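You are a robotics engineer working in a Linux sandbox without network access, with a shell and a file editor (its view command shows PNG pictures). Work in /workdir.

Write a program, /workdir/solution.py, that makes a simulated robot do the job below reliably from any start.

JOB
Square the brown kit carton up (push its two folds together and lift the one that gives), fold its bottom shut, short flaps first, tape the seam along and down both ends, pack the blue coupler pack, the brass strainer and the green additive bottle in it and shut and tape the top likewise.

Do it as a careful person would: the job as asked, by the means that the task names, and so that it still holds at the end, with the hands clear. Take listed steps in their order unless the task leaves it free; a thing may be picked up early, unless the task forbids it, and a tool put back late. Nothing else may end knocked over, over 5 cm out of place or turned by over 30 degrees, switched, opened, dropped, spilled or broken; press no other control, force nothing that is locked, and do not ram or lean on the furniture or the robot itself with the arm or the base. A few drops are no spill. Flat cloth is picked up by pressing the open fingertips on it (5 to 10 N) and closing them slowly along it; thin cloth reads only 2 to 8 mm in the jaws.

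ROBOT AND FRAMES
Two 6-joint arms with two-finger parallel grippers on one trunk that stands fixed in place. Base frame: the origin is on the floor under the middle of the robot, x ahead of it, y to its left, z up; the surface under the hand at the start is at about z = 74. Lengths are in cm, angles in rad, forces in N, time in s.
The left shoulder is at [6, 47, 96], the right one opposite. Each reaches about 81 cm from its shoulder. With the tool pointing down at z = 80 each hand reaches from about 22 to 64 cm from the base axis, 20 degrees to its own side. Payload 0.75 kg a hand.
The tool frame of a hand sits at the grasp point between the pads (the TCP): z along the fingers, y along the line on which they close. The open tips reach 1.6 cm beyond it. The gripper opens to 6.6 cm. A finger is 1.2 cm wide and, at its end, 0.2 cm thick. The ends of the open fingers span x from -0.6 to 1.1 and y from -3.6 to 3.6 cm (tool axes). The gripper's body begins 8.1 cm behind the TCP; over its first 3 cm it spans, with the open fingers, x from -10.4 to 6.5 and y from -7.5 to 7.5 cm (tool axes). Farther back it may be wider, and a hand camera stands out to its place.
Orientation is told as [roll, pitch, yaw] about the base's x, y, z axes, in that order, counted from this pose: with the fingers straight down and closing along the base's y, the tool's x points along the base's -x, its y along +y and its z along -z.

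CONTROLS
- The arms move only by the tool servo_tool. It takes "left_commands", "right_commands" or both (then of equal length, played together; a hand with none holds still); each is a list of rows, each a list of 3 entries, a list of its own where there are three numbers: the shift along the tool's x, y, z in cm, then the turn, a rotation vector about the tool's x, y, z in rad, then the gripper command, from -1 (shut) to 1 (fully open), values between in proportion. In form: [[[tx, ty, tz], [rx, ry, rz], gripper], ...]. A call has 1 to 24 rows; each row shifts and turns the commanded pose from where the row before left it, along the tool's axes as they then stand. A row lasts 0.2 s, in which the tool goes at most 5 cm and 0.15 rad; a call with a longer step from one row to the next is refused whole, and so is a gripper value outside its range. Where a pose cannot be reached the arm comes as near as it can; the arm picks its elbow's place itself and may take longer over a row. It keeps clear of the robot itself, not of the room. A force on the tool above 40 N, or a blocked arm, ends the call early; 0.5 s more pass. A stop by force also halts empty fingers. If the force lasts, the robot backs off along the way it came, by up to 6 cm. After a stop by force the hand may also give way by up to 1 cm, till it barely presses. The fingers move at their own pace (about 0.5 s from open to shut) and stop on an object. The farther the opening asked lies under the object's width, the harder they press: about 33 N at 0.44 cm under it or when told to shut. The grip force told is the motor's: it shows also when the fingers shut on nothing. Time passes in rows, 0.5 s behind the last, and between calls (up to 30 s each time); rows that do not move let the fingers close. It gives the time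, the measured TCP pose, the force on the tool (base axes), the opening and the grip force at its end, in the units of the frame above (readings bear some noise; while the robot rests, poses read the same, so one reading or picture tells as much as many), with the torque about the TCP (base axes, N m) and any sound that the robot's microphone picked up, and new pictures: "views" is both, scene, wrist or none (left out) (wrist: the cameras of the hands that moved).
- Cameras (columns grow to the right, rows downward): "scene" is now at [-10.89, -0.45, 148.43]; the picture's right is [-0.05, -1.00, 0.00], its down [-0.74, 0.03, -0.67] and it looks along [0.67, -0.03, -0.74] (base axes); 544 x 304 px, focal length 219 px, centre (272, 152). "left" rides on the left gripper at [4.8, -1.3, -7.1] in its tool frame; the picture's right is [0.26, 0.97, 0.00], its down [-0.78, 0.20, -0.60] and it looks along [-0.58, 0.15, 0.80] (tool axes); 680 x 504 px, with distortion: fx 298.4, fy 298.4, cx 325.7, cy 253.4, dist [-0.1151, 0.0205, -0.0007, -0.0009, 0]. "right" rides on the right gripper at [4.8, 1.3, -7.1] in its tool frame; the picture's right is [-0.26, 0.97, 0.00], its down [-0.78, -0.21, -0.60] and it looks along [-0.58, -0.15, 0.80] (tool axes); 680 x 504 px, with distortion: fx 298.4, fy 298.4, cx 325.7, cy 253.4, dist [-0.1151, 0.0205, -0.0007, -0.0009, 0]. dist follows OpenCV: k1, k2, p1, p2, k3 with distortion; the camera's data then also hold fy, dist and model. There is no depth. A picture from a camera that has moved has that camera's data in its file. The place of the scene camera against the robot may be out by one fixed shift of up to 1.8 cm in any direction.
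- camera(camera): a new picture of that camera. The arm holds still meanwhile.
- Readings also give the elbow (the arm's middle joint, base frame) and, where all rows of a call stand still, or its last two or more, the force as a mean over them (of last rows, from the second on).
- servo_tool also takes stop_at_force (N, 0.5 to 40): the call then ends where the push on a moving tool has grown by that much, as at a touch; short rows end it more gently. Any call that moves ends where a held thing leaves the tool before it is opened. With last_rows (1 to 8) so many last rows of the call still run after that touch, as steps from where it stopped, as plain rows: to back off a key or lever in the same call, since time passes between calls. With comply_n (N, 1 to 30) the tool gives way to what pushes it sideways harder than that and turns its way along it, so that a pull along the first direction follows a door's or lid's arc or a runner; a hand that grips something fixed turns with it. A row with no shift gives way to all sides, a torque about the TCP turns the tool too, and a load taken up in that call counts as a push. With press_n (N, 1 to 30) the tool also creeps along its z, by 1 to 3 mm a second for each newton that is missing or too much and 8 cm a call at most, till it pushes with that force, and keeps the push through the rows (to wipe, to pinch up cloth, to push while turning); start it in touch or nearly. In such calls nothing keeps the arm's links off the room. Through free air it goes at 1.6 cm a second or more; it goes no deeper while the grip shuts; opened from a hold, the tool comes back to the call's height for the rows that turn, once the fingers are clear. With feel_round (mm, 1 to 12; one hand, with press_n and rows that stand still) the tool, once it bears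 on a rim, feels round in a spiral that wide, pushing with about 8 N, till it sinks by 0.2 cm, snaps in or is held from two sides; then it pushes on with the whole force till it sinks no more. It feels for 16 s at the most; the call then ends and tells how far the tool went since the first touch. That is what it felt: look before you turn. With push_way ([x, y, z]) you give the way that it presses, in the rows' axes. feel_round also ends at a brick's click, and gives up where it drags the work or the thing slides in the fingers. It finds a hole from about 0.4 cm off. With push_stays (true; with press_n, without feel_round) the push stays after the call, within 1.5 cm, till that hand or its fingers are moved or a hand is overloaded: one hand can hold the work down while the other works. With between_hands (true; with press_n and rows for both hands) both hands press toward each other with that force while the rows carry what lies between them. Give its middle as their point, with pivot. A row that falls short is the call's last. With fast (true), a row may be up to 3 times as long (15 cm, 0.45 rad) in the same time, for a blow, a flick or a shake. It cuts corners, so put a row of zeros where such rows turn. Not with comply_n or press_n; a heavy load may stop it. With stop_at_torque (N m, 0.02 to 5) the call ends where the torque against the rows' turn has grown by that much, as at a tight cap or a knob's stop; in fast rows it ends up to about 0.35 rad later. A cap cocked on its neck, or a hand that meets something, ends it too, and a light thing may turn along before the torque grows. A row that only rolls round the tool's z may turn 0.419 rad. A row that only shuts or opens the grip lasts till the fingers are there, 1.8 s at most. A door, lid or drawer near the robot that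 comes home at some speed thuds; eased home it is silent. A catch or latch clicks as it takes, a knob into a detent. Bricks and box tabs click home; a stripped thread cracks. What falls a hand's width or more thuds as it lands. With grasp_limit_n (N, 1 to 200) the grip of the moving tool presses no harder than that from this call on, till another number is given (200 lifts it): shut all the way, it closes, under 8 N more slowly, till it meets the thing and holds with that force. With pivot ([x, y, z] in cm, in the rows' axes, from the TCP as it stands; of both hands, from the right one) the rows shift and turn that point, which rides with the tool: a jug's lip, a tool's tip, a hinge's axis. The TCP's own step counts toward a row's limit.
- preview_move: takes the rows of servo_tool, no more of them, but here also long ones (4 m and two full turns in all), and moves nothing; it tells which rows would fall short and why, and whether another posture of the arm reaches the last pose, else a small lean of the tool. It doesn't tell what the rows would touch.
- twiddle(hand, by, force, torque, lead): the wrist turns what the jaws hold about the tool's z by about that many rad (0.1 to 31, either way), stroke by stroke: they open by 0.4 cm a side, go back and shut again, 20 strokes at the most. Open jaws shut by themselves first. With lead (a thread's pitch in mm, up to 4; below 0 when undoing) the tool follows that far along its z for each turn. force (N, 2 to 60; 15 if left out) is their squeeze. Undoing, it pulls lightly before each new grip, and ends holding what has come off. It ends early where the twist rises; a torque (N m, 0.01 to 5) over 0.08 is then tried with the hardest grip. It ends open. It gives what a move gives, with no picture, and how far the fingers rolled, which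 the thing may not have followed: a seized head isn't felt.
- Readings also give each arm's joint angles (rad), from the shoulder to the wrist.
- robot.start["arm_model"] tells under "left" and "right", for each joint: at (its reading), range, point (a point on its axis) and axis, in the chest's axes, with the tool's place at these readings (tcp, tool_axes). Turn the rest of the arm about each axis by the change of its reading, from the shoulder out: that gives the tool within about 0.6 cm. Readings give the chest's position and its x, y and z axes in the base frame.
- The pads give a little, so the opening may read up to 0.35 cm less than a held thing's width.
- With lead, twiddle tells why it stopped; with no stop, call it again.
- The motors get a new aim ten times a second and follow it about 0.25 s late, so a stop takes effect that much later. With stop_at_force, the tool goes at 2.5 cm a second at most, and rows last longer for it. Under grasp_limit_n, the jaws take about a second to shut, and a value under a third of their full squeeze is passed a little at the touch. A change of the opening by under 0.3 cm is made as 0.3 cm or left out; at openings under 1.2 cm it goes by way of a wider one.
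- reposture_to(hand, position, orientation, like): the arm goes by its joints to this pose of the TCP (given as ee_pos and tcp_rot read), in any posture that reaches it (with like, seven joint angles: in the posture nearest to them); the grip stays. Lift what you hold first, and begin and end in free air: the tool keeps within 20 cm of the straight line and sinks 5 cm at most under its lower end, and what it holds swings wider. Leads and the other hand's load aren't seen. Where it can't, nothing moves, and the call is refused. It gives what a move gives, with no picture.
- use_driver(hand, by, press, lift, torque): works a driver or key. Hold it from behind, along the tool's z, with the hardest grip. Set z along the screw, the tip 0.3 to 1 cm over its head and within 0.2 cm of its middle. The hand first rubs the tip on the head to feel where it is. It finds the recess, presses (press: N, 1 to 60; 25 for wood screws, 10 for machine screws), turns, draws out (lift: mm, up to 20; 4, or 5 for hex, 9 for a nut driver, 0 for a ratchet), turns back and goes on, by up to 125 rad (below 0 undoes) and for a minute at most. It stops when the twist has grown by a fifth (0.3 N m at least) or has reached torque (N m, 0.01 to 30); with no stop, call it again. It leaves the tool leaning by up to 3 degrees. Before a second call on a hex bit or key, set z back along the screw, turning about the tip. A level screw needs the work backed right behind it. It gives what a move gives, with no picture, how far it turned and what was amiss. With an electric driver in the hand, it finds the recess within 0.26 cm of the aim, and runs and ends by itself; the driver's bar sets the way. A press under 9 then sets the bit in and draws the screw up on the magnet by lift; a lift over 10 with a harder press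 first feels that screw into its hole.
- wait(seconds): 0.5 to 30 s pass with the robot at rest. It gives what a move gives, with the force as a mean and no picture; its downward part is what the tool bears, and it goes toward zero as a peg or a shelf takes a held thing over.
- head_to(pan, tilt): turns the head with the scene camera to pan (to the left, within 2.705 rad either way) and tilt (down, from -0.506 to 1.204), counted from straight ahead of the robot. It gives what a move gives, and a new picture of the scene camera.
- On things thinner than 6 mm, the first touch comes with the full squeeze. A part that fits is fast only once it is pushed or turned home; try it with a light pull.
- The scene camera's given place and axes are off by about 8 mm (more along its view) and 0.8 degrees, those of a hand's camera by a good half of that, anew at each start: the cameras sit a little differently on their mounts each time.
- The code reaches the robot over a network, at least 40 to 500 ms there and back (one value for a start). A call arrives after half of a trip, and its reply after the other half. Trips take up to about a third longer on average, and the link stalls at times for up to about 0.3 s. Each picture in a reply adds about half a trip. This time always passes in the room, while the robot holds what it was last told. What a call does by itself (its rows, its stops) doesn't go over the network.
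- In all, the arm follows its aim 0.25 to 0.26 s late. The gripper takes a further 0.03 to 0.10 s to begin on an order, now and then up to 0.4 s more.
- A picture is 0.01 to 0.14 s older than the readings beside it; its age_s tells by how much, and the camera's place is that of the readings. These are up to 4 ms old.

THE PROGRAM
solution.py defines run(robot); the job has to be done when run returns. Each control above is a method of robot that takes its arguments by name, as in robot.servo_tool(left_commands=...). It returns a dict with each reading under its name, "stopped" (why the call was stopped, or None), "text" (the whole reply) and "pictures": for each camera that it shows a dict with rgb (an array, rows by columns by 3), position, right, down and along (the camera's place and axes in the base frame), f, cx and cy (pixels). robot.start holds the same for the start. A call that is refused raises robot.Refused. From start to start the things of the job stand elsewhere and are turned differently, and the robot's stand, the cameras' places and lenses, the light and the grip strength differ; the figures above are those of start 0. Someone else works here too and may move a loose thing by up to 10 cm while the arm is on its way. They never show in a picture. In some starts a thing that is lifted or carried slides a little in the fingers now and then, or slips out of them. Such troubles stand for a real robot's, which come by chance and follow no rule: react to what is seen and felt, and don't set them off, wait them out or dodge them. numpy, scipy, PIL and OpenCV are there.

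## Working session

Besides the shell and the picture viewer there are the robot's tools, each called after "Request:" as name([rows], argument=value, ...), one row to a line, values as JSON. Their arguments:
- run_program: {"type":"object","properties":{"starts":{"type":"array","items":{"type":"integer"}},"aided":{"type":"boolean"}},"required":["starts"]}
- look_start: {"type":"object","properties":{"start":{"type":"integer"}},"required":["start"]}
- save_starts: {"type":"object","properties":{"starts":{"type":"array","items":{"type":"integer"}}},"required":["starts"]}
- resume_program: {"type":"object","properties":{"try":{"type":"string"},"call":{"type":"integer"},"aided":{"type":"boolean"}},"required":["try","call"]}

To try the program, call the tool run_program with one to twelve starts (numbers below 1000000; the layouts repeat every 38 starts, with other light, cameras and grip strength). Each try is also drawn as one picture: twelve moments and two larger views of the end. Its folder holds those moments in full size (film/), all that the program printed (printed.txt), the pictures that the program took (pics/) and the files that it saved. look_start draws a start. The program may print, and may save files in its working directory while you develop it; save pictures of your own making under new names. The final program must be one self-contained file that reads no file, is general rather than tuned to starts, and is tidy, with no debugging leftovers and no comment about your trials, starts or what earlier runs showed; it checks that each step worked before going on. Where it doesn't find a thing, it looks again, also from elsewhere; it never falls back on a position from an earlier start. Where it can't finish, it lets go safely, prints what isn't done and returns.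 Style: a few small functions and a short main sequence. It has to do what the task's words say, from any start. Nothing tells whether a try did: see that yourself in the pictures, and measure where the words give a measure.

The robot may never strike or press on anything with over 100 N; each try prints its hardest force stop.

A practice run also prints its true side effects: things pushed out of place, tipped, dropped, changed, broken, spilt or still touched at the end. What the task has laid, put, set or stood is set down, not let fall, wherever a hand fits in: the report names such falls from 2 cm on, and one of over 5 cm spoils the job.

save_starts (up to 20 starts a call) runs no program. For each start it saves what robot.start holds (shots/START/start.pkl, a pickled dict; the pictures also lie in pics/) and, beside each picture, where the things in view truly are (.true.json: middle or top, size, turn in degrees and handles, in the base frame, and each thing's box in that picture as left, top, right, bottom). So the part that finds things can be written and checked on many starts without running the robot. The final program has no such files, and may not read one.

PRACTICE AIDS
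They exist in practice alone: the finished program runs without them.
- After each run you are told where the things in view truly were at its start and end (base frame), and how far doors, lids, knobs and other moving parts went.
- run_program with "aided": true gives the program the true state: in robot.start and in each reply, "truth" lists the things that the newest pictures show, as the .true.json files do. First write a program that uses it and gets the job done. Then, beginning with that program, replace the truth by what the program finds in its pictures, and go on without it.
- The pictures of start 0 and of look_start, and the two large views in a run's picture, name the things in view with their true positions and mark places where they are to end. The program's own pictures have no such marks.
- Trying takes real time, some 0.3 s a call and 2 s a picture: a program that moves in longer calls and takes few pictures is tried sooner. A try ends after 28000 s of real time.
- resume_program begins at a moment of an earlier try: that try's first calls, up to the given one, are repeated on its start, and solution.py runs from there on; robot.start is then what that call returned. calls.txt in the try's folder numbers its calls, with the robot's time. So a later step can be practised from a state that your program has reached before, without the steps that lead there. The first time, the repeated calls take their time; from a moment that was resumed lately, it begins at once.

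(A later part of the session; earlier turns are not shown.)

```bash
cd /workdir; cat dev/mot.py dev/fit.py dev/box.py
```

```text
# ---------------------------------------------------------------- motion

FRICTION = np.array([0.003, 0.017, 0.009, 0.003, 0.0055, 0.004])
SAG = np.array([0, 0.0033, 0.0018, 0.013, 0.011, 0])
GIVE = np.array([0.007, 0.004, 0.004, 0.0113, 0.008, 0.09])
TIP = np.array([0.3, 0, 1.6])
HULL = np.array([[x, s * y, z] for s in (-1, 1) for x, y, z in (
    (0.3, 3.6, 1.6), (2.7, 5.7, -4), (-2.7, 5.7, -4), (1.6, 7.5, -8), (-1.6, 7.5, -8), (6.4, 2.2, -8),
    (-10.2, 2.2, -9.8), (-11.2, 2.2, -12), (3, 3, -21), (-3, 3, -21))])
REST = np.array([0.1, -0.25, 1.85, 0, 1.3, 0])


class Stuck(Exception):
    """A step of the job can't be done."""


class Rig:
    """The robot, with its calibration and with moves to true poses in the base frame."""

    def __init__(self, robot):
        self.robot, self.reply = robot, robot.start
        self.cal = {'scene': np.zeros(6), 'left': np.zeros(13), 'right': np.zeros(13)}
        self.aim = {h: self.read_pose(h) for h in SIDE}
        self.goal = {h: self.joints(h) for h in SIDE}
        self.lead = {h: np.zeros(6) for h in SIDE}
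        self.grip = {h: 1.0 for h in SIDE}
        self.push = {h: np.zeros(3) for h in SIDE}
        self.point = {h: TIP for h in SIDE}
        self.load = {h: [] for h in SIDE}
        self.hull = {h: HULL for h in SIDE}
        self.tall = self.shape = self.carton = self.home = self.held = None
        self.kit = {}
        self.heard = ''

    def anchor(self, *hands):
        """Command the present poses outright, so that the commanded poses are known."""
        for hand in hands:
            self.relax(hand)
            q = self.goal[hand] - SAG * own_weight(hand, self.goal[hand])
            T = self.aim[hand] = forward(hand, q)
            try:
                self.reply = self.robot.reposture_to(hand=hand, position=T[:3, 3].tolist(), like=np.insert(q, 2, 0).tolist(),
                                                     orientation=Rotation.from_matrix(T[:3, :3] @ DOWN).as_euler('xyz').tolist())
            except self.robot.Refused:
                self.aim[hand] = self.read_pose(hand)

    def read_pose(self, hand):
        return frame(self.reply[hand + '_ee_pos'], Rotation.from_euler('xyz', self.reply[hand + '_tcp_rot']).as_matrix() @ DOWN)

    def joints(self, hand):
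        return np.delete(self.reply[hand + '_joint angles'], 2)

    def pose(self, hand):
        return true_pose(hand, self.joints(hand), self.cal[hand])

    def target(self, hand):
        return true_pose(hand, self.goal[hand], self.cal[hand])

    def tip(self, hand):
        return carry(self.pose(hand), TIP)

    def lag(self, hand):
        """How far the fingertips, or the point that works in their place, are from where they were sent."""
        return carry(self.pose(hand) - self.target(hand), self.point[hand])

    def views(self):
        return [View(n, p, self.joints(n) if n in SIDE else None).correct(self.cal) for n, p in self.reply['pictures'].items()]

    def look(self, name):
        picture = self.robot.camera(camera=name)['pictures'][name]
        return View(name, picture, self.joints(name) if name in SIDE else None).correct(self.cal)

    def solve(self, hand, T, near):
        q = inverse(hand, T, near)
        if q is None:
            raise Stuck('the %s hand cannot reach %s' % (hand, T[:3, 3].round(1)))
        return np.clip(q - joint_error(hand, q, self.cal[hand]), LOW, HIGH)

    def track(self, hand, q, stop):
        """Joint vectors on the way to a stop: straight to a frame, or by the joints to a joint vector."""
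        if stop.ndim == 1:
            return np.linspace(q, stop, 13)
        start, path = true_pose(hand, q, self.cal[hand]), [q]
        for t in np.linspace(0, 1, 13)[1:]:
            path.append(self.solve(hand, blend(start, stop, t), path[-1]))

    def plan(self, stops, speed):
        """One joint vector a row for each hand; the hands pass their stops together."""
        paths = {h: [self.goal[h]] for h in stops}
        for k in range(max(map(len, stops.values()))):
            for h, s in stops.items():
                paths[h].extend(self.track(h, paths[h][-1], s[min(k, len(s) - 1)])[1:])
        cost = 1e-6
        for h, path in paths.items():
            T = np.array([forward(h, q) for q in path])
            D = inv(T[:-1]) @ T[1:]
            cost = np.maximum.reduce([cost + np.zeros(len(D)), np.linalg.norm(D[:, :3, 3], axis=1) / (0.2 * speed),
                                      np.linalg.norm(rotvec(D[:, :3, :3]), axis=1) / min(0.11, 0.012 * speed),
                                      np.abs(np.diff(path, axis=0)).max(1) / 0.15])
        clock = np.r_[0, np.cumsum(cost)]
        ticks = np.linspace(0, clock[-1], int(np.ceil(clock[-1])) + 1)[1:]
        return {h: np.column_stack([np.interp(ticks, clock, j) for j in np.transpose(p)]) for h, p in paths.items()}

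    def rows(self, hand, path, pushes):
        """Servo rows along a joint path, led by what friction, weight and the wanted push hold back."""
        rows = []
        for q, self.push[hand] in zip(path, pushes):
            step = q - self.goal[hand]
            most = np.minimum(10 * np.abs(step), 1.3 * FRICTION)
            self.lead[hand] = self.lead[hand] + np.clip(np.sign(step) * FRICTION - self.lead[hand], -most, most)
            strain = GIVE * torques(hand, q, [(self.point[hand], self.push[hand])] + self.load[hand]) - SAG * own_weight(hand, q)
            D = inv(self.aim[hand]) @ forward(hand, np.clip(q + self.lead[hand] + strain, LOW, HIGH))
            shift, spin = D[:3, 3], rotvec(D[:3, :3])
            shift, spin = shift / max(1, np.linalg.norm(shift) / 4.95), spin / max(1, np.linalg.norm(spin) / 0.149)
            self.goal[hand], self.aim[hand] = q, self.aim[hand] @ nudge(np.r_[shift, spin])
            rows.append([shift.tolist(), spin.tolist(), float(self.grip[hand])])
        return rows

    def attempt(self, left=None, right=None, speed=18.0, views='none', rest=0, push=None, **options):
        """Move one or both hands through their stops. False if the robot stopped on the way."""
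        stops = {h: s if isinstance(s, list) else [s] for h, s in (('left', left), ('right', right)) if s is not None}
        paths = {h: np.vstack([p] + [p[-1]] * rest) for h, p in self.plan(stops, speed).items()}
        count = len(next(iter(paths.values())))
        share = np.minimum(np.arange(1, count + 1) / (count - rest), 1)[:, None]
        pushes = {h: self.push[h] * (1 - share) + (push or self.push).get(h, self.push[h]) * share for h in stops}
        self.heard = ''
        for k in range(0, count, 24):
            commands = {h + '_commands': self.rows(h, p[k:k + 24], pushes[h][k:k + 24]) for h, p in paths.items()}
            self.reply = self.robot.servo_tool(views=views if k + 24 >= count else 'none', **commands, **options)
            self.heard += self.reply.get('heard', '')
            if self.reply['stopped'] or any('out of reach' in key for key in self.reply):
                self.anchor(*SIDE)
                return False
        return True

    def move(self, tries=1, **motion):
        if not any(self.attempt(**motion) for _ in range(tries)):
            raise Stuck('an arm was stopped on its way')

    def floor(self, points):
        """The height under which a travelling hand might meet something."""
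        x = points[:, 0]
        height = np.maximum(np.where(x < 22, 13.0, 9.5), np.minimum(1.6 * (x - 58), 30) * (np.abs(points[:, 1] + 20) < 38))
        if self.tall is not None:
            U, extent = self.tall
            height = np.maximum(height, (extent[2] + 1.5) * (np.abs(carry(inv(U), points))[:, :2] < extent[:2] + 5).all(1))
        return TABLE + height

    def clear_path(self, hand, end):
        """Joint vectors to the end: over everything on the table, and off the other arm's side."""
        def hull(q):
            return carry(true_pose(hand, q, self.cal[hand]), self.hull[hand])
        path = np.linspace(self.goal[hand], end, 13)
        inmost = min(4, *((SIDE[hand] * hull(q)[:, 1]).min() - 1 for q in path[[0, -1]]))
        lift = np.zeros(len(path))
        for k, q in enumerate(path):
            while (SIDE[hand] * hull(q)[:, 1]).min() < inmost:
                q[0] -= 0.02
            while lift[k] < 1 and (lambda p: (p[:, 2] < self.floor(p)).any())(hull(q - lift[k] * np.eye(6)[1])):
                lift[k] += 0.02
        path[:, 1] -= np.minimum(np.maximum.accumulate(lift), np.maximum.accumulate(lift[::-1])[::-1])
        return [*path, end]

    def travel(self, speed=22.0, views='none', **ways):
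        """Take hands through free air to joint vectors, or to the first frames of the ways that they are to follow."""
        ends = {h: self.posture(h, w) if isinstance(w, list) else w for h, w in ways.items()}
        self.move(speed=speed, views=views, rest=int(views != 'none'), **{h: self.clear_path(h, q) for h, q in ends.items()})
        for h, q in ends.items():
            if np.abs(self.joints(h) - q).max() > 1.5:
                raise Stuck('the %s wrist took another posture' % h)

    def posture(self, hand, way):
        """The joint vector at the first frame from which the whole way is followed best."""
        def cost(q):
            path = [q]
            for T in way[1:]:
                path.extend(self.track(hand, path[-1], T))
            pinched = np.maximum(0.12 - np.minimum(path - LOW, HIGH - path), 0).max(0).sum()
            return 200 * pinched + np.abs(q - self.goal[hand]).sum() + np.abs(q[3:]).sum() / 2
        options = [self.solve(hand, way[0], q) for q in postures(hand, way[0]) or [self.goal[hand]]]
        return min(options, key=cost)

    def trim(self, *hands, within=0.15):
        """Work off what friction and load have left of the last move."""
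        for _ in range(3):
            off = [h for h in hands if within < np.linalg.norm((self.pose(h) - self.target(h))[:3, 3]) < 1.5]
            if not off:
                break
            for h in off:
                error = self.goal[h] - self.joints(h)
                pull = np.where(error * self.lead[h] < 0, np.sign(error) * FRICTION * 0.8, self.lead[h] + error)
                self.lead[h] = np.where(np.abs(error) > 0.0015, pull, self.lead[h])
            self.move(rest=1, **{h: self.goal[h] for h in off})

    def relax(self, *hands):
        """Stop pressing: aim at where the hands are."""
        for h in hands:
            self.goal[h], self.lead[h], self.push[h] = self.joints(h), np.zeros(6), np.zeros(3)

    def jaws(self, force=200, **openings):
        """Set the openings in cm and wait for the fingers."""
        self.grip.update({h: w / 3.3 - 1 for h, w in openings.items()})
        return self.attempt(rest=3, grasp_limit_n=force, **{h: self.goal[h] for h in openings})

    def width(self, hand):
        return self.reply[hand + '_grip_width']


def tips(p, along, camera):
    """Tool frame with the fingertips at p, pointing along one direction, the camera toward another."""
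    return tool(p, along, np.cross(along, camera)) @ frame(-TIP)


def eased(hand, T, reach=58.5, point=TIP):
    """The tool frame leant about its fingertips, or another point, toward the shoulder till the arm reaches it."""
    shoulder, pivot = np.array([6.0, 47.0 * SIDE[hand], 96.0]), carry(T, point)
    for _ in range(120):
        wrist = carry(T, -HAND * Z)
        if np.linalg.norm(wrist - shoulder) < reach:
            break
        T = frame(pivot, turn(unit(np.cross(pivot - wrist, pivot - shoulder)), 0.01)) @ frame(-pivot) @ T
    return T


def gaze(hand, eye, target, roll):
    """Tool frame that puts the hand's camera at eye, with the target seen just clear of the fingers."""
    camera = np.array([4.8, -1.3 * SIDE[hand], -7.1])
    line = tool(camera, [-0.2, 0.05 * SIDE[hand], 1], Y)
    return tool(eye, np.subtract(target, eye), Y) @ frame(0, turn(Z, roll)) @ inv(line)


# ---------------------------------------------------------------- the loose things

COMPASS = np.array([np.cos(np.arange(24) * np.pi / 12), np.sin(np.arange(24) * np.pi / 12)])
ANY_YAW = np.arange(12) * np.pi / 6


def block(xs, ys, zs):
    return np.array(list(itertools.product(xs, ys, zs)), float)


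def rod(a, b, radius, sides=6):
    """Corners of a prism from a to b."""
    R = tool(0, np.subtract(b, a), Z + 1e-3 * Y)[:3, :3]
    ring = np.array([radius * R @ turn(Z, 2 * np.pi * k / sides)[:, 0] for k in range(sides)])
    return np.vstack([ring + a, ring + b])


@dataclass(eq=False)
class Thing:
    """A loose thing: its tints (ranges of hue and vividness), half size, coloured parts, ways to rest,
    and grips (point, axis, width)."""
    name: str
    tints: list
    half: tuple
    parts: list
    rests: list = (np.eye(3),)
    grips: list = ()


Sighting = namedtuple('Sighting', 'misfit frame seen sure')
PACK = Thing('blue coupler pack', [(200, 240, 0.2, 1), (180, 270, 0.04, 1)], (4.5, 2.4, 1.7),
             [block((-4.5, 4.5), (-2.4, 2.4), (-1.7, 1.7))],
             [np.eye(3), turn(X, QUARTER), turn(Y, QUARTER)], [(0.6 * Z, Y, 4.8), (0 * Z, Z, 3.4)])
STRAINER = Thing('brass strainer', [(39, 54, 0.15, 1), (42, 58, 0.12, 1)], (2.6, 2.35, 1.2),
                 [np.vstack([rod([-2.6, -1, 0], [2.6, -1, 0], 1.27), rod([1.0, 1.3, 0], [1.3, 1.8, 0], 0.87)])],
                 [np.eye(3), turn(X, np.pi)], [(-0.8 * Y, X, 5.2), ([-1.8, -1, 0], Y, 2.7)])
BOTTLE = Thing('green additive bottle', [(105, 165, 0.07, 1)], (2.5, 1.6, 3.9),
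               [np.vstack([block((-2.5, 2.5), (-0.85, 0.85), (-3.5, 1.8)), block((-1.8, 1.8), (-1.55, 1.55), (-3.5, 1.8))])],
               [np.eye(3), turn(X, QUARTER), turn(Y, QUARTER)], [(0.4 * Z, Y, 3.2), (0.4 * Z, X, 5.0)])
GUN = Thing('tape gun', [(-14, 14, 0.25, 1)], (15.35, 6.25, 2.9),
            [rod([3.3, 0.85, 2.4], [3.3, 0.85, 2.45], 3.63, 24), block((-15.35, -2.7), (-2.67, -0.63), (-2.0, 1.2))])
SHEET = Thing('flat carton', [(26, 42, 0.14, 0.4)], (18.5, 13.1, 0.45), [block((-11, 26), (-13.1, 13.1), (-0.45, 0.45))])
KIT = (PACK, STRAINER, BOTTLE)


def contours(view, low, high, dull, gaudy):
    mask = ((view.hue - low) % 360 < high - low) & (view.vivid > dull)
    mask = cv2.morphologyEx(mask.astype(np.uint8), cv2.MORPH_CLOSE, np.ones((3, 3)))
    mask &= cv2.dilate(view.vivid, np.ones((5, 5))) < gaudy
    return cv2.findContours(mask, cv2.RETR_LIST, cv2.CHAIN_APPROX_NONE)[0]


def patches(view, thing):
    """For each patch of a thing's colour: how far it reaches each way, and where nothing cuts it off."""
    cover = cv2.erode(((view.bright < 0.33) & (view.vivid < 0.12)).astype(np.uint8), np.ones((3, 3)))
    cover = cv2.dilate(cover, np.ones((11, 11)), borderType=cv2.BORDER_CONSTANT, borderValue=1)
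    found = []
    for line in (line for tint in thing.tints for line in contours(view, *tint)):
        if cv2.contourArea(line, True) < -12:
            far = line[(line[:, 0] @ COMPASS).argmax(0), 0]
            found.append([(far * COMPASS.T).sum(1) + 0.5, 1 - cover[far[:, 1], far[:, 0]]])
    return np.reshape(found, (-1, 2, 24))


def reaches(view, thing, T):
    return np.array([(view.pixels(carry(T, p)) @ COMPASS).max(0) for p in thing.parts])


def fit_thing(view, found, thing, T, spread):
    """Move a thing's frame till its parts fill the nearest patches."""
    def residual(x):
        return reaches(view, thing, T @ nudge(x)) + x[6] - seen
    x = prior = np.zeros(7)
    scale = view.focal[0] / np.linalg.norm(T[:3, 3] - view.pose[:3, 3])
    seen, sure = found[np.abs(reaches(view, thing, T)[:, None] - found[:, 0]).sum(2).argmin(1)].transpose(1, 0, 2)
    for noise in (1.0, 0.3, 0.1):
        x = settle(lambda x: (residual(x) * sure).ravel(), x, prior, np.r_[spread, 1] + 1e-6, noise * scale, 2, 20 * noise)
    off = residual(x) / scale
    return Sighting(np.minimum(np.where(sure, np.abs(off), np.maximum(-off, 0.35)), 2).mean(), T @ nudge(x), seen, sure)


def resting(thing, R):
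    """A thing's frame, turned by R, over the point that it rests on."""
    return frame(np.abs(R[2]) @ thing.half * Z, R)


def find_thing(view, thing, yaws=ANY_YAW, level=TABLE, boards=None, last=None):
    """The best sighting of a thing on the free part of the table that the boards would not hide, or None.
    In doubt the thing rests as it did last, and near that place."""
    found, sightings = patches(view, thing), []
    for (reach, _), R in itertools.product(found, thing.rests):
        rest = resting(thing, R)
        part = carry(rest, thing.parts[0])
        middle = view.on_level(COMPASS @ reach / 12, level + part[:, 2].mean())[0]
        size = reach.mean() / (view.pixels(part - part.mean(0) + middle) @ COMPASS).max(0).mean()
        hidden = boards and first_hit(view.pose[:3, 3], middle[None], boards[0], boards[1] + 0.5)[0] < 1
        if 0.55 < size < 1.5 and 18 < middle[0] < np.clip(66 + middle[1] / 3, 66, 76) and abs(middle[1]) < 85 and not hidden:
            before = frame(middle) if last is None else last
            doubt = 0.05 * (R[2] @ before[2, :3] < 0.8) + 0.05 * (np.linalg.norm(middle - before[:3, 3]) > 13)
            for yaw in yaws:
                start = frame(middle, turn(Z, yaw)) @ frame(-part.mean(0)) @ rest
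                s = fit_thing(view, found, thing, start, np.r_[9 - 9 * np.abs(R[2]), np.abs(R[2])])
                sightings.append(s._replace(misfit=s.misfit + doubt))
    return min((s for s in sightings if s.misfit < 0.4), key=lambda s: s.misfit, default=None)


def in_place(view, thing, T):
    """Whether a close view shows a thing's colour at T, and the thing nowhere else."""
    seen = find_thing(view, thing, last=T)
    if seen and seen.misfit < 0.25:
        return np.linalg.norm((seen.frame - T)[:2, 3]) < 2
    return (view.pixels(carry(T, thing.parts[0].mean(0))) @ COMPASS < patches(view, thing)[:, 0] + 10).all(1).any()


# ---------------------------------------------------------------- finding the carton

def tube(x):
    """The carton on its long wall: x, y, yaw and the angle of its end walls."""
    return carton(lying(*x), x[3])


def upended(x):
    """The carton standing on its open top flaps: x, y, yaw and the four flaps that are up."""
    return carton(on_table(*x[:3]) @ frame(13.15 * Z), QUARTER + SKEW, top=x[3:])


def upright(x):
    """The carton standing on its shut bottom: x, y, yaw and the four flaps that are up."""
    return carton(on_table(*x[:3]) @ frame(5.7 * Z), QUARTER - SKEW, bottom=SHUT, top=x[3:])


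FLAT, SKEW = 0.035, 0.04
OPEN, SHUT, SPREAD = np.zeros(4), np.full(4, QUARTER), np.array([0, -0.85, 0, -0.85])
FOLDS = [OPEN, SHUT * [1, 0, 1, 0], SHUT * [1, 0.5, 1, 0.5], SHUT]
FORMS = {tube: [[FLAT], [0.4], [0.9], [1.4]], upended: FOLDS, upright: FOLDS + [SPREAD, SPREAD + FOLDS[1]]}


def seek(view, shape, x, span):
    """Shift and turn the carton to where its outline best parts brown from the rest."""
    brown = np.clip((view.brown - 0.04) / 0.08, 0, 1) * (view.bright > 0.2)
    clear = (1 - brown) * np.where(view.bright > 0.42, 1, 0.5)
    shifts, best = block(*[np.arange(-span, span + 1)] * 2, [0]), (0, x)
    for swing in np.linspace(-0.8, 0.8, 21):
        model = shape(x + swing * np.eye(len(x))[2])
        index, local, _, normal = outline(view, *model, 2.0)
        pixel = view.pixels(scatter(model[0][index], local) + shifts[:, None])
        score = np.nan_to_num(sample(brown, pixel - 3 * normal) * sample(clear, pixel + 3 * normal)).mean(1)
        score -= 0.004 * np.linalg.norm(shifts, axis=1) + 0.1 * abs(swing)
        if score.max() > best[0]:
            best = score.max(), x + np.r_[shifts[score.argmax(), :2], swing, np.zeros(len(x) - 3)]
    return best[1]


def locate(view, shape, guess, bend, span=13):
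    """The share of the carton's outline that a scene view bears out, and its measures, from a guess at them."""
    x = prior = seek(view, shape, np.array(guess, float), span)
    spread = np.r_[2, 2, 0.15, np.full(len(x) - 3, bend)]
    for reach in (9, 6, 4, 3, 3):
        matches = match(view, shape(x), reach)
        x = settle(lambda x: misfit(view, shape(x)[0], matches), x, prior, spread, reach / 4, 2, 0.5)
    _, _, pixel, normal = outline(view, *shape(x))
    inside, outside = pixel - 3 * normal, pixel + 3 * normal
    shown = np.count_nonzero((sample(view.bright, outside) > 0.45) & (sample(view.bright, inside) > 0.35))
    close = np.count_nonzero(np.abs(misfit(view, shape(x)[0], matches)) < 1.5)
    return close / max(45, shown), x
```

```bash
cd /workdir; cat dev/cal.py dev/pick.py
```

```text
# ---------------------------------------------------------------- calibration

FINGERTIPS = np.array([[0.8, -3.3, 1.6], [0.8, 3.3, 1.6]])
ARM_SPREAD = np.r_[[0.4] * 3, [0.008] * 3, 0.02, 0.015, 0.015, 0.05, 0.03, 0.04, 0.001]
SURVEY = {'left': [((25, 13, 113), 0.7), ((49, 20, 105), 1.8), ((37, 38, 100), -0.7), ((49, 40, 113), -0.7), ((34, 18, 113), -1.4)],
          'right': [((49, -42, 104), -1.9), ((26, -21, 106), -0.5), ((25, -27, 105), 1.2), ((33, -50, 102), 2.1), ((51, -43, 104), 0.9)]}


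def fingertips(views):
    """Pixels of the open fingers' corners: the fingers are what stays dark in all of a hand's views."""
    view = views[0]
    dark = cv2.morphologyEx((np.max([v.bright for v in views], axis=0) < 0.55).astype(np.uint8), cv2.MORPH_OPEN, np.ones((3, 3)))
    pixels, corners = np.argwhere(dark)[:, ::-1], []
    for guess, way in zip(view.pixels(carry(view.tool, FINGERTIPS)), ([0.7, -1], [-0.7, -1])):
        near = np.vstack([pixels[np.linalg.norm(pixels - guess, axis=1) < 55], guess - np.multiply(way, 55)])
        corners.append(near[np.argsort(near @ way)[-3:]].mean(0) + np.multiply(way, 0.9))
    return np.array(corners)


def find_flat(view):
    """Place of the flat carton in a scene view."""
    share, measures = max((locate(view, tube, [41, y, -QUARTER, FLAT], 0.01) for y in (-22, 0)), key=lambda fit: fit[0])
    if share < 0.45:
        raise Stuck('the flat carton is not to be seen')
    return measures[:3]


def landmarks(views, flat):
    """The flat carton and the loose things, each with its rough place and the sightings that agree with it."""
    for thing in (SHEET, PACK, STRAINER, GUN):
        seen = [(v, s) for v in views for s in [find_thing(v, thing, flat[2:] if thing is SHEET else ANY_YAW)] if s]
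        places = [flat] if thing is SHEET else [place_of(s.frame) for _, s in seen]
        if places:
            place = min(places, key=lambda p: np.minimum(np.linalg.norm((places - p) * [1, 1, 5], axis=1), 10).sum())
            yield thing, place, [(v, s) for v, s in seen if np.linalg.norm(s.frame[:2, 3] - place[:2]) < 12]


def adjust(views, flat):
    """Fit joint offsets and camera mounts to the fingertips, the loose things and the flat carton's edges."""
    scene, marks = views[-1], list(landmarks(views, flat))
    hands = [[v for v in views if v.name == h] for h in SIDE]
    corners = [fingertips(own) for own in hands]

    def unpack(x):
        cal = {'scene': x[:6], 'left': x[6:19], 'right': x[19:32]}
        for view in views:
            view.correct(cal)
        return cal, x[32:].reshape(-1, 3)

    def residual(x):
        places = unpack(x)[1]
        parts = [np.repeat(own[0].pixels(carry(own[0].tool, FINGERTIPS)) - c, 40) / 2 for own, c in zip(hands, corners)]
        for (thing, _, seen), place in list(zip(marks, places))[bool(matches):]:
            parts += [((reaches(v, thing, on_table(*place)) - s.seen) * s.sure).ravel() * 0.7 for v, s in seen]
        frames = carton(lying(*places[0], FLAT), FLAT)[0]
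        return np.concatenate(parts + [misfit(v, frames, m) for v, m in zip(views, matches)])

    x = prior = np.r_[np.zeros(32), np.ravel([place for _, place, _ in marks])]
    spread, matches = np.r_[[1.5] * 3, [0.015] * 3, ARM_SPREAD, ARM_SPREAD, [5, 5, 0.3] * len(marks)], []
    for noise in (12, 5, 2):
        x = settle(residual, x, prior, spread, noise, 2, 0.1 * noise)
    for reach in (10, 6, 4):
        model = carton(lying(*unpack(x)[1][0], FLAT), FLAT)
        matches = [match(v, model, 3 if v is scene else reach) for v in views]
        x = settle(residual, x, prior, spread, reach / 7, 2)
    cal, places = unpack(x)
    frames = carton(lying(*places[0], FLAT), FLAT)[0]
    close = {v: np.count_nonzero(np.abs(misfit(v, frames, m)) < 1.5) for v, m in zip(views, matches)}
    return cal if all(sum(close[v] > 20 for v in own) >= 3 for own in hands) else None


def calibrate(rig):
    """Look at the table from several postures to learn where the hands and cameras truly are."""
    rig.anchor(*SIDE)
    rig.travel(left=REST, right=REST)
    rig.reply = rig.robot.head_to(pan=-0.1, tilt=0.76)
    flat = find_flat(rig.views()[0])
    for aside in (0, 3, -3, 6):
        middle, views = np.r_[np.clip(flat[:2] + [aside, -7.5], [31, -41], [54, -10]), TABLE], []
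        for k in range(5):
            stops = {h: postures(h, gaze(h, SURVEY[h][k][0], middle, SURVEY[h][k][1]))[0] for h in SIDE}
            rig.move(views='wrist', rest=1, speed=22, **stops)
            views += rig.views()
        views.append(rig.look('scene'))
        before, flat = flat, find_flat(views[-1])
        cal = np.abs(flat - before).max() < 1.5 and adjust(views, flat)
        if cal:
            rig.cal = cal
            return
    raise Stuck('the views of the flat carton do not agree')


# ---------------------------------------------------------------- picking and placing

PLATE = (frame([0, 0, 80]), (19, 60, 5))
LOOKOUTS = [('left', (30, 28, 110), (45, 22)), ('left', (34, 10, 112), (48, 0)), ('left', (40, 16, 110), (26, 8)),
            ('right', (30, -48, 110), (44, -52))]


def search(rig, thing):
    """Frame of a thing on the table, from the scene camera or else from a hand's."""
    seen = best_sighting(rig, [rig.look('scene')], thing)
    for hand, eye, aim in LOOKOUTS:
        if not seen:
            rig.travel(views='both', **{'left': REST, 'right': REST, hand: [gaze(hand, eye, (*aim, TABLE), 0)]})
            seen = best_sighting(rig, rig.views(), thing)
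    if not seen:
        raise Stuck('the %s is not to be seen' % thing.name)
    return seen.frame


def best_sighting(rig, views, thing):
    boards = rig.shape and rig.shape(rig.carton)
    sightings = (find_thing(view, thing, boards=boards, last=rig.kit.get(thing)) for view in views)
    return min(filter(None, sightings), key=lambda s: s.misfit, default=None)


def hand_points(opening):
    """Points all over the hand, in its tool frame."""
    taper = [(z, min((1.6 - z) / 5.6, 1)) for z in np.arange(1.6, -8, -0.8)]
    half = np.vstack([block((-0.25 - 2.45 * k, 0.8 + 1.9 * k), [opening / 2 + 0.2 + 2.1 * k], [z]) for z, k in taper] + [
        block((-1.6, 1.6), np.arange(0.5, 7.6), (-8, -9.9)), block(np.arange(2.4, 6.5), [2.2], (-7.2, -9.2)),
        block(np.arange(-11, -2), [2.2], (-9.8, -13.6)), block((-2.5, 2.5), [2.5], np.arange(-21, -10))])
    return np.vstack([half, half * [1, -1, 1]])


def thing_points(thing):
    return block(*[np.linspace(-h, h, 5) for h in thing.half])


def room(points, boxes):
    """The least distance of the points from the boxes."""
    frames, halves = (np.array(v) for v in zip(*boxes))
    return (np.abs((points - frames[:, None, :3, 3]) @ frames[:, :3, :3]) - halves[:, None]).max(2).min()


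def squeeze(points, boxes):
    """A cost that grows as the points near the boxes."""
    return 3 * np.exp(-2 * room(points, boxes))


def grasps(thing, T):
    """Ways to take a thing that lies at T, the plainest first: awkwardness, tool frame and width."""
    found = []
    for point, axis, width in thing.grips:
        closing = T[:3, :3] @ axis
        if abs(closing[2]) < 0.1:
            for side, pitch, roll in itertools.product((-1, 1), np.linspace(-0.64, 0.64, 9), np.linspace(-0.24, 0.24, 5)):
                G = tool(carry(T, point), -Z, side * closing) @ frame(0, turn(X, roll) @ turn(Y, pitch)) @ frame(0.75 * Z - TIP)
                lift = max(TABLE + 0.45 - carry(G, HULL)[:, 2].min(), 0)
                if lift < 0.7:
                    found.append((0.1 * np.linalg.norm(point) + 4 * abs(roll) + 0.6 * pitch ** 2, frame(lift * Z) @ G, width))
    return sorted(found, key=lambda g: g[0])


def effort(way, points, boxes):
    """The cost of a way to the left hand, and the turn of its wrist at the start."""
    joints = np.array([(postures('left', T) or [HIGH])[0] for T in way])
    if (joints[:, 2:] < [0.55, -2, 0.2, -2.8]).any() or (joints[:, 2:] > [3, 2, 2, 2.8]).any():
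        return np.inf, 0
    return squeeze(np.vstack([carry(T, points) for T in way]), boxes), joints[0] @ [1, 0, 0, -1, 0, -1]


def plan_transfer(thing, T, spots, boxes, near):
    """The best tool frames to take a thing at T and to set it on one of the spots, and its width; or None."""
    rest = resting(thing, max(thing.rests, key=lambda R: R[2] @ T[2, :3]))
    places = [(worse + squeeze(carry(spot @ rest, thing_points(thing)), boxes), spot @ rest) for worse, spot in spots]
    best = 9, None
    for awkward, G, width in grasps(thing, T):
        taking, wrist = effort([G, G @ frame(-9 * Z)], hand_points(6.6), boxes)
        taking += awkward + 0.2 * max(carry(G, HULL)[:, 0].max() - max(58, T[0, 3] + 3), 0) * (T[1, 3] < 30)
        taking += 0.04 * np.linalg.norm((G - near)[:3, :3])
        for worse, P in places:
            if taking + worse < best[0]:
                down = P @ inv(T) @ G
                setting, turned = effort([down] + [eased('left', frame(h * Z) @ down) for h in (5, 11)],
                                         hand_points(min(width + 1.2, 6.6)), boxes)
                cost = taking + worse + setting + 0.05 * abs(turned - wrist)
                if cost < best[0] and abs(turned - wrist) < 2.6:
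                    best = cost, (G, down, width)
    return best[1]


def drag(rig, starts, shift):
    """Press the open fingertips of one or both hands on a thing and slide it over the table."""
    def over(T, height):
        return {h: eased(h, frame(height * Z) @ T @ start) for h, start in starts.items()}
    still = np.eye(4)
    rig.grip.update(dict.fromkeys(starts, 1))
    rig.travel(**{h: [over(still, 8)[h], over(still, 0)[h], over(shift, 0)[h]] for h in starts})
    rig.move(speed=10, **over(still, 0.6))
    rig.move(speed=1.5, push=dict.fromkeys(starts, -9 * Z), **over(still, 0))
    rig.move(speed=7, rest=1, **over(shift, 0))
    rig.move(speed=3, push=dict.fromkeys(starts, 0 * Z), **over(shift, 1))
    rig.move(**over(shift, 10))


def hover(rig, thing, spots, boxes):
    """Hold the left hand over a thing till its own camera sees it where the plan has it."""
    rig.grip['left'], fresh, searched = 1, False, False
    for _ in range(7):
        T = rig.kit[thing]
        plan = plan_transfer(thing, T, spots, boxes, rig.target('left'))
        if plan is None:
            toward = unit([6 - T[0, 3], 47 - T[1, 3], 0])
            drag(rig, {'left': tips(T[:3, 3] + (T[2, 3] - TABLE) * Z, -Z, toward)}, frame(7 * toward))
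            rig.kit[thing], fresh, searched = frame(7 * toward) @ T, False, False
            continue
        above = plan[0] @ frame(-9 * Z)
        if fresh and np.linalg.norm((above - rig.target('left'))[:3] * [5, 5, 5, 1]) < 3:
            return plan
        rig.travel(views='wrist', left=rig.solve('left', above, postures('left', above)[0]))
        fresh = best_sighting(rig, rig.views(), thing)
        if fresh:
            rig.kit[thing] = fresh.frame
        elif searched:
            return plan
        else:
            rig.travel(left=REST)
            rig.kit[thing], searched = search(rig, thing), True
    raise Stuck('the hand finds no way to the %s' % thing.name)


def way_over(start, end, points, boxes):
    """Tool frames from over the start to over the end, just high enough to pass the boxes."""
    level = [blend(start, end, t) for t in np.linspace(0, 1, 13)]
    lifts = [1 + max([1.5] + [h for h in range(3, 22, 2) if room(carry(frame(h * Z) @ T, points), boxes) < 2]) for T in level]
    lifts = np.maximum.accumulate(np.maximum(lifts, lifts[1:] + [0]))
    ups = [frame(h * Z) @ T for h, T in zip(lifts, level)] + [frame(h * Z) @ end for h in np.linspace(lifts[-1], 2.5, 4)]
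    return [eased('left', T, 59.3) for T in ups]


def lower(rig, stops):
    """Take the left hand down through its stops, as long as it meets nothing."""
    for stop in stops:
        if stop is stops[-1]:
            rig.trim('left')
        rig.move(speed=4 if stop is stops[-1] else 8, rest=1, left=stop)
        if rig.lag('left')[2] > 0.9:
            raise Stuck('the hand meets something on its way down')


def transfer(rig, thing, spots, boxes):
    """Pick a thing up with the left hand and set it down on one of the spots, or else back where it was."""
    def held():
        return abs(rig.width('left') - width) < 0.9
    boxes = boxes + [PLATE] + [(T, other.half) for other, T in rig.kit.items() if other is not thing]
    G, down, width = hover(rig, thing, spots, boxes)
    rig.move(speed=10, rest=1, views='wrist', left=[G @ frame(-8 * Z), G @ frame(-3.5 * Z)])
    if not in_place(rig.views()[0], thing, rig.kit[thing]):
        raise Stuck('the %s has been moved' % thing.name)
    lower(rig, [G])
    rig.jaws(force=13, left=0)
    if not held():
        rig.jaws(left=6.6)
        raise Stuck('the %s was not grasped' % thing.name)
    inside = inv(G) @ rig.kit[thing]
    way = way_over(G, down, np.vstack([hand_points(width), carry(inside, thing_points(thing))]), boxes)
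    try:
        rig.move(speed=14, left=way[:-3])
        lower(rig, way[-3:] + [down])
    except Stuck:
        if held():
            rig.move(speed=10, left=way_over(G, rig.target('left'), hand_points(6.6) + 4 * Z, boxes)[::-1])
            lower(rig, [G])
            rig.jaws(left=6.6)
            raise
    if not held():
        raise Stuck('the %s slipped out of the hand' % thing.name)
    rig.jaws(left=min(width + 1.1, 6.6))
    rig.kit[thing] = down @ inside
    rig.move(speed=10, left=way[:-5:-1] + [eased('left', frame(max(way[-4][2, 3] - down[2, 3], 8) * Z) @ down)])
```

```bash
cd /workdir; cat dev/job.py
```

```text
# ---------------------------------------------------------------- the steps of the job

SEAM = (38.2, -5.5, -0.47)
PACKING = {PACK: ((5.2, -1.3, 1.6), QUARTER, -0.33),
           STRAINER: ((-3.5, -3.2, 1.3), 0, 0.2),
           BOTTLE: ((-1.2, 3.0, 0.6), QUARTER, 0)}
HINGE = {upended: 18.35, upright: 10.9}


def see(rig, *forms, bend=0.03):
    """Measure the carton anew, in its last form or the likeliest of those given; gives its frame on the table."""
    view = rig.look('scene')
    for span in (13, 28):
        share, measures, shape = max(((*locate(view, shape, np.r_[rig.carton[:3], angles], bend, span), shape)
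                                      for shape, angles in forms or [(rig.shape, rig.carton[3:])]), key=lambda fit: fit[0])
        if share > 0.6:
            break
    if share < 0.45:
        raise Stuck('the carton is not seen as it should be')
    U = on_table(*measures[:3])
    corners = np.vstack([carry(inv(U) @ T, block(*zip(-half, half))) for T, half in zip(*shape(measures))])
    rig.shape, rig.carton, rig.tall = shape, measures, (U, np.abs(corners).max(0))
    return U


def approach(rig, ways):
    """Take both hands to where their ways round the carton begin, till it is still seen in its place."""
    for _ in range(3):
        before = on_table(*rig.carton[:3])
        rig.travel(**{h: ways(h, before) for h in SIDE})
        U = see(rig)
        if np.abs(U - before).max() < 1.5:
            return U
    raise Stuck('the carton does not stay in its place')


def both(stops):
    return {h: stops(h) for h in SIDE}


def work_line(rig):
    """The y at which the flat carton leaves the right hand room beside the tape gun."""
    return max(0, rig.home[1, 3] + 46)


def make_room(rig):
    """Stand the three things in a row on the left, out of the arms' way."""
    for _ in range(7):
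        rig.travel(left=REST, right=REST)
        if rig.home is None:
            rig.home = search(rig, GUN)
        view, row = rig.look('scene'), work_line(rig) + 36
        rig.kit = {t: seen.frame if seen else search(rig, t) for t in KIT for seen in [best_sighting(rig, [view], t)]}
        waiting = [t for t in KIT if rig.kit[t][1, 3] < row - 3]
        if not waiting:
            return
        thing = max(waiting, key=lambda t: rig.kit[t][1, 3] - 0.3 * rig.kit[t][0, 3])
        taken = [T[0, 3] for t, T in rig.kit.items() if t not in waiting]
        spots = [(0.004 * abs(x - rig.kit[thing][0, 3]) + 0.3 * off ** 2, on_table(x, row, yaw + off + QUARTER * (thing is PACK)))
                 for x in (35, 46, 57) if all(abs(x - other) > 5.5 for other in taken) for yaw in (0, np.pi) for off in (0, -0.7, 0.7)]
        transfer(rig, thing, spots, [])
    raise Stuck('the things do not stay out of the way')


def lay_ready(rig):
    """Slide the flat carton to where both hands reach its folds; near that place the left hand helps to turn it."""
    goal = np.array([41, work_line(rig), -QUARTER])
    for _ in range(5):
        rig.travel(left=REST, right=REST)
        rig.carton = find_flat(rig.look('scene'))
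        F = see(rig, (tube, [FLAT]), bend=0.01)
        short = np.abs(goal - rig.carton[:3])
        if (short < [2, 1.5, 0.1]).all():
            return
        spots = {'left': -6, 'right': 17} if short.max() < 5 else {'right': 15}
        drag(rig, {h: F @ tips([u, 0, 0.9], -Z, -Y) for h, u in spots.items()}, on_table(*goal) @ inv(F))
    raise Stuck('the flat carton does not slide into place')


def prod(hand, F, u, z, lean):
    """A shut hand with its tips at a fold of the lying carton, leaning in by so many degrees."""
    return F @ tool([u, 0, z], [SIDE[hand] * np.tan(np.radians(lean)), 0, -1], -X) @ frame(-TIP)


def inward(U, force):
    return both(lambda h: SIDE[h] * force * U[:3, 0])


def touch_down(rig, F, fold):
    """Lower the fingertips beside the folds till each is felt to bear on the table."""
    rig.move(speed=10, **both(lambda h: [prod(h, F, fold[h], z, 35) for z in (4, 1.2)]))
    level = dict.fromkeys(SIDE, -0.2)
    for _ in range(8):
        rig.move(speed=2, rest=2, **both(lambda h: prod(h, F, fold[h], level[h], 35)))
        free = [h for h in SIDE if rig.reply[h + '_wrist_force'][2] < 6.5]
        if not free:
            return
        level.update({h: level[h] - 0.22 for h in free})
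    raise Stuck('the fingertips do not meet the table')


def break_open(rig):
    """Push the flat carton's two folds together and lift the right one; gives the frame of the wall that lies."""
    def tip(hand):
        return carry(inv(F), rig.tip(hand))
    fold = {'left': -12.2, 'right': 27.6}
    F = approach(rig, lambda h, F: [prod(h, F, fold[h], 8, 35), prod(h, F, fold[h], 0, 35)])
    touch_down(rig, F, fold)
    low, high = tip('left')[2] + 0.1, tip('right')[2] + 0.62
    rig.move(speed=2, right=prod('right', F, fold['right'], high, 35))
    rig.trim('right', within=0.1)
    u = tip('left')[0] + 0.2
    rig.move(speed=2, right=prod('right', F, u + 36.8, high, 35))
    stop, push = prod('left', F, u, low, 35), inward(F, 24)
    rig.move(speed=0.25, left=stop, right=prod('right', F, u + 36.8, high, 35), push={**push, 'left': push['left'] - 3 * Z})
    if (tip('right') - tip('left'))[0] < 34.5:
        raise Stuck('a fingertip slid over its fold')
    rig.move(speed=1, rest=1, left=stop, right=prod('right', F, u + 36.8, high + 1.1, 35))
    return F @ frame((u + 11.3) * X)


def at_fold(hand, F, angle, radius=14.85):
    """A hand at its fold while the end walls stand at an angle in degrees; from 50 on the carton slides to the right."""
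    a, slid = np.radians(angle), np.interp(angle, [50, 110], [0, 8])
    if hand == 'right':
        return prod(hand, F, 11 + slid + radius * np.cos(a), 0.3 + radius * np.sin(a), np.interp(angle, [10, 40, 90, 130], [36, 61, 45, 25]))
    z = np.interp(angle, [45, 70, 105], [0, 1.05, 3.75])
    u = np.interp(angle, [10, 50], [-10.8, -11.4]) + slid + z / np.tan(a)
    return prod(hand, F, u, 0.45 + z, np.interp(angle, [10, 60, 105], [36, 38, 63]))


def catch_folds(rig, angle):
    """Set the hands to the folds of a carton that stands partly open; gives the frame that it has slid from."""
    back = frame(-np.interp(angle, [50, 110], [0, 8]) * X)
    F = approach(rig, lambda h, F: [frame([0, 4 * SIDE[h], 7]) @ at_fold(h, F @ back, angle)]) @ back
    rig.move(speed=6, **both(lambda h: [frame(gap * SIDE[h] * Y) @ at_fold(h, F, angle) for gap in (2, 0)]))
    return F


def raise_walls(rig, F, start):
    """Swing the end walls up from an angle in degrees, and on past square so that they spring back to it."""
    for end, force in ((14, 20), (25, 12), (40, 6), (60, 3), (110, 0.5)):
        if end > start:
            angles, start = np.linspace(start, end, 6)[1:], end
            rig.move(speed=5, push=inward(F, force), **both(lambda h: [at_fold(h, F, a) for a in angles]))
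            if end < 100 and (rig.lag('right') - rig.lag('left')) @ F[:3, 0] > 1.5:
                raise Stuck('the fold does not give')
    rig.move(left=[prod('left', F, -16, 8, 63), prod('left', F, -22, 16, 45)], push=inward(F, 0))
    rig.move(speed=5, rest=3, push=inward(F, 0), right=[at_fold('right', F, a) for a in (120, 130, 140, 149)])
    rig.move(speed=7, right=[at_fold('right', F @ frame(np.interp(a, [50, 110], [8, 0]) * X), a, 15.4 if a > 60 else 20)
                             for a in range(140, 59, -10)])
    rig.move(right=prod('right', F, 31, 18, 45))
    rig.carton = place_of(F @ frame(8 * X))


def square_up(rig):
    angle = np.degrees(rig.carton[3]) if rig.shape else 0
    if angle < 12:
        lay_ready(rig)
    rig.grip.update(left=-1, right=-1)
    if angle < 73:
        raise_walls(rig, break_open(rig) if angle < 12 else catch_folds(rig, angle), max(angle, 7))
    see(rig, (tube, [FLAT]), (tube, [1.45]), bend=0.3)
    if abs(rig.carton[3] - QUARTER) > 0.3:
        raise Stuck('the carton does not stay square')


def carry_between(rig, clasp, way, force, speed):
    """Press both hands on opposite walls, take the carton along a way of frames, and let go."""
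    def push(T, force):
        return both(lambda h: force * clasp(h, T, 0)[:3, 2])
    rig.move(speed=9, **both(lambda h: [clasp(h, way[0], 3), clasp(h, way[0], 0)]))
    rig.move(speed=0.3, push=push(way[0], force), **both(lambda h: clasp(h, way[0], -0.1)))
    for T in way[1:]:
        rig.move(speed=speed, push=push(T, force), **both(lambda h: clasp(h, T, -0.1)))
    rig.move(speed=4, push=push(T, 0), **both(lambda h: clasp(h, T, 1.5)))
    rig.move(**both(lambda h: [frame(2 * Z) @ clasp(h, T, 4), frame((TABLE + 25 - T[2, 3]) * Z) @ clasp(h, T, 6)]))


def stand_up(rig):
    """Lift the squared carton by its end walls and stand it bottom up."""
    def clasp(hand, T, gap):
        return T @ tips([-SIDE[hand] * (11.36 + gap), -1.3, 0], SIDE[hand] * X, -Z)

    def way():
        start = lying(*rig.carton)
        turning = [frame(np.r_[start[:2, 3], TABLE + z], start[:3, :3] @ turn(X, -QUARTER * share))
                   for share, z in ((0, 13), (0.1, 16.5), (0.3, 17.5), (0.5, 18), (0.75, 17.5), (1, 15))]
        end = on_table(*goal) @ frame(15 * Z, turn(X, np.pi))
        return [start] + turning + [blend(turning[-1], end, 0.5), end, frame(-1.8 * Z) @ end]
    if rig.shape is upended:
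        return
    if rig.carton[3] < QUARTER - 0.3:
        square_up(rig)
    goal = (40.5, -7, -1.08)
    rig.grip.update(left=1, right=1)
    approach(rig, lambda h, _: [frame(6 * Z) @ clasp(h, way()[0], 5)] + [clasp(h, T, 0) for T in way()])
    carry_between(rig, clasp, way(), 9.5, 8)
    rig.carton = np.array(goal)
    see(rig, (upended, OPEN))


def fold_short(rig):
    """Fold both short flaps in, pinch their creases so that they stay, and slide the carton to where it is taped."""
    def straddle(hand, U, x, z, lean=0.0):
        s = -SIDE[hand]
        return eased(hand, U @ tips([s * x, 0, HINGE[rig.shape] + z], [-s * lean, 0, -1], -s * Y), 59.5)
    rig.grip.update(left=1, right=1)
    goal = on_table(*SEAM)
    U = approach(rig, lambda h, U: [straddle(h, U, 18, 9, 0.2), straddle(h, U, 11, 0), straddle(h, goal, 11, 0)])
    rig.move(speed=10, **both(lambda h: straddle(h, U, 17.5, 4.8, 0.2)))
    rig.move(speed=5, **both(lambda h: [straddle(h, U, 13, 4.6, 0.2), straddle(h, U, 10.6, 3, 0.15)]))
    for force in (4, 7, 10):
        down = both(lambda h: [straddle(h, U, 10.3, 0, 0.05), straddle(h, U, 11, -1.9)])
        rig.move(speed=5, rest=1, push=both(lambda h: -force * Z), **down)
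        rig.jaws(left=0.9, right=0.9)
        if all(rig.width(h) < 1.6 and rig.tip(h)[2] < TABLE + HINGE[rig.shape] - 1.2 for h in SIDE):
            break
        rig.jaws(left=6.6, right=6.6)
    else:
        raise Stuck('the short flaps do not fold in')
    rig.push = both(lambda h: 0 * Z)
    for share, z in ((0.1, -1.5), (0.4, -1.5), (0.7, -1.5), (1, -1.5), (1, -1.9)):
        rig.move(tries=6, speed=8, **both(lambda h: straddle(h, blend(U, goal, share), 11, z)))
    rig.jaws(**both(lambda h: 0.9 if rig.width(h) < 1.06 else 0.58))
    rig.jaws(left=6.6, right=6.6)
    rig.move(speed=10, **both(lambda h: [straddle(h, goal, 10.5, 2), straddle(h, goal, 11, 10)]))
    rig.carton[:3], rig.carton[3::2] = SEAM, QUARTER


def fold_long(rig):
    """Fold both long flaps shut and leave the left hand holding them down."""
    def behind(hand, U, angle, out=0.0):
        s, a = SIDE[hand], np.radians(angle)
        lean = np.radians(np.interp(angle, [-55, 0, 90], [82, 55, 45 - 9 * s]))
        radius = 5.9 if hand == 'left' else np.interp(angle, [35, 80, 90], [6.2, 5.9, 5.3])
        tip = [-3.5, s * (7.68 + out), HINGE[rig.shape] + 0.35] + turn(X, s * a) @ [0, s * 0.5, radius]
        return U @ tips(tip, [0, -s * np.sin(lean), -np.cos(lean)], -Z)
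    first = min(np.degrees(rig.carton[4::2].min()), 0) - 12
    rig.grip.update(left=1, right=1)
    U = approach(rig, lambda h, U: [frame(4 * Z) @ behind(h, U, first, 4), behind(h, U, 90)])
    if astray(rig):
        raise Stuck('the carton is not where it can be taped')
    rig.move(speed=9, **both(lambda h: [behind(h, U, first, 3)] + [behind(h, U, a) for a in np.linspace(first, -3, 4)]))
    for angles in ((10, 20, 35), (50, 70, 80, 90)):
        push = both(lambda h: -4 * SIDE[h] * U[:3, :3] @ turn(X, SIDE[h] * np.radians(angles[-1]))[:, 1])
        rig.move(speed=4, push=push, **both(lambda h: [behind(h, U, a) for a in angles]))
        if min(rig.lag(h) @ unit(push[h]) for h in SIDE) < -1.2:
            raise Stuck('the long flaps do not fold in')
    pivot = carry(U, [-0.2, 1.78, HINGE[rig.shape] + 0.5])
    swing = [frame(pivot, turn(Z, yaw) @ turn(U[:3, 1], rock)) @ frame(-pivot) @ behind('left', U, 90)
             for yaw, rock in ((0, 0.15), (0.55, 0.15), (0.55, 0))]
    rig.move(speed=4, rest=1, left=swing)
    rig.move(left=swing[-1], push={'left': -13 * Z})
    rig.move(right=[frame(2 * Z) @ behind('right', U, 90), frame(8 * Z) @ behind('right', U, 90, 12)], push={'right': 0 * Z})
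    see(rig, (rig.shape, SHUT))
    if astray(rig) or rig.lag('left')[2] < -0.8:
        raise Stuck('the long flaps slipped from under the hands')


def carry_by_sides(rig, way):
    """Take the standing carton by its long walls along a way that is reckoned from its frame."""
    def clasp(hand, T, gap):
        return T @ tips([0, SIDE[hand] * (7.86 + gap), -1.6], -SIDE[hand] * Y, Z + SIDE[hand] * X)
    rig.grip.update(left=1, right=1)
    U = approach(rig, lambda h, U: [frame(6 * Z) @ clasp(h, way(U)[0], 5)] + [clasp(h, T, 0) for T in way(U)])
    carry_between(rig, clasp, way(U), 10, 6)


def astray(rig):
    """Whether the carton stands too far from where both arms have room to tape it."""
    return (np.abs(rig.carton[:3] - SEAM) > [2.8, 2.8, 0.17]).any()


def bring_back(rig):
    """Lift the carton back to where it is taped."""
    middle = frame(13.15 * Z) if rig.shape is upended else frame(5.8 * Z, turn(Y, np.pi))
    carry_by_sides(rig, lambda U: [blend(U, on_table(*SEAM), share) @ frame(z * Z) @ middle
                                   for share, z in ((0, 0), (0, 2), (1, 2), (1, 0))])
    rig.carton[:3] = SEAM


def turn_over(rig):
    """Lift the carton and stand it on its taped bottom."""
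    def way(U):
        return [blend(U, on_table(*goal), share) @ frame([2.5 * np.sin(np.pi * share), 0, z], turn(Y, np.pi * share)) for share, z in (
            (0, 13.15), (0, 15), (0.1, 17.5), (0.25, 19), (0.4, 19), (0.55, 16), (0.7, 14.5), (0.85, 12.5), (1, 8), (1, 5.8))]
    goal = (37.5, -2, -0.37)
    if rig.shape is not upright:
        carry_by_sides(rig, way)
        rig.carton = np.array(goal)
        see(rig, (upright, OPEN))


def spread_flaps(rig):
    """Bend the long top flaps outward so that a hand fits into the carton."""
    def over(hand, U, y, z, lean=33):
        s = SIDE[hand]
        return U @ tips([0, s * y, HINGE[upright] + 0.4 + z], [0, -s * np.tan(np.radians(lean)), -1], [0, s, -1])

    def on_flap(hand, U, angle):
        _, y, z = turn(X, -np.radians(angle)) @ [0, -0.6, 5]
        return over(hand, U, 7.68 + y, z, max(12 + angle / 2, 33))
    U = approach(rig, lambda h, U: [over(h, U, 13, 12), over(h, U, 5.8, 9), on_flap(h, U, 100)])
    rig.move(speed=8, **both(lambda h: [over(h, U, 5.8, 9), over(h, U, 5.8, 6), over(h, U, 8.5, 5)]))
    rig.move(speed=6, rest=1, **both(lambda h: [on_flap(h, U, a) for a in (50, 65, 85, 104)]))
    rig.move(speed=9, **both(lambda h: [on_flap(h, U, 75), on_flap(h, U, 45), over(h, U, 8, 7), over(h, U, 14, 14)]))
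    see(rig, (upright, SPREAD), bend=0.3)
    if rig.carton[4::2].max() > -0.6:
        raise Stuck('the top flaps do not stay spread')


def unpacked(rig, U):
    """Look over the table and into the carton; gives the things that are not in it."""
    def inside(T):
        return (np.abs(carry(inv(U), T[:3, 3])) < [11, 7.5, 10]).all()
    scene = rig.look('scene')
    rig.grip['left'] = 1
    rig.travel(views='wrist', left=[gaze('left', carry(U, [1, 0.5, 33]), carry(U, 4 * X), -2.75)])
    for thing in KIT:
        seen = find_thing(rig.views()[0], thing, level=TABLE + 0.7)
        if not (seen and inside(seen.frame)):
            seen = not inside(rig.kit[thing]) and best_sighting(rig, [scene], thing)
        if seen and seen.misfit < 0.25:
            rig.kit[thing] = seen.frame
    return [thing for thing in KIT if not inside(rig.kit[thing])]


def pack(rig):
    """Set the three things into the carton, the tall one in the middle where the short flaps pass it."""
    for _ in range(6):
        rig.travel(left=REST, right=REST)
        U = see(rig, bend=0.1)
        waiting = unpacked(rig, U)
        if not waiting:
            return
        point, yaw, lean = PACKING[waiting[0]]
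        walls = [(T @ frame(-2 * Y), half + [0.5, 3.1 if half[0] < 9 else 2, 0])
                 for k, (T, half) in enumerate(zip(*upright(rig.carton))) if k % 3 != 1]
        spots = [(0.6 * abs(off) + 0.2 * np.linalg.norm(shift), U @ frame(point + shift, turn(Y, lean) @ turn(Z, yaw + half + off)))
                 for half in (0, np.pi) for off in (0, QUARTER) for shift in block((-0.6, 0, 0.6), (-0.7, 0, 0.7), [0])]
        transfer(rig, waiting[0], spots, walls)
    raise Stuck('the things do not stay in the carton')
```

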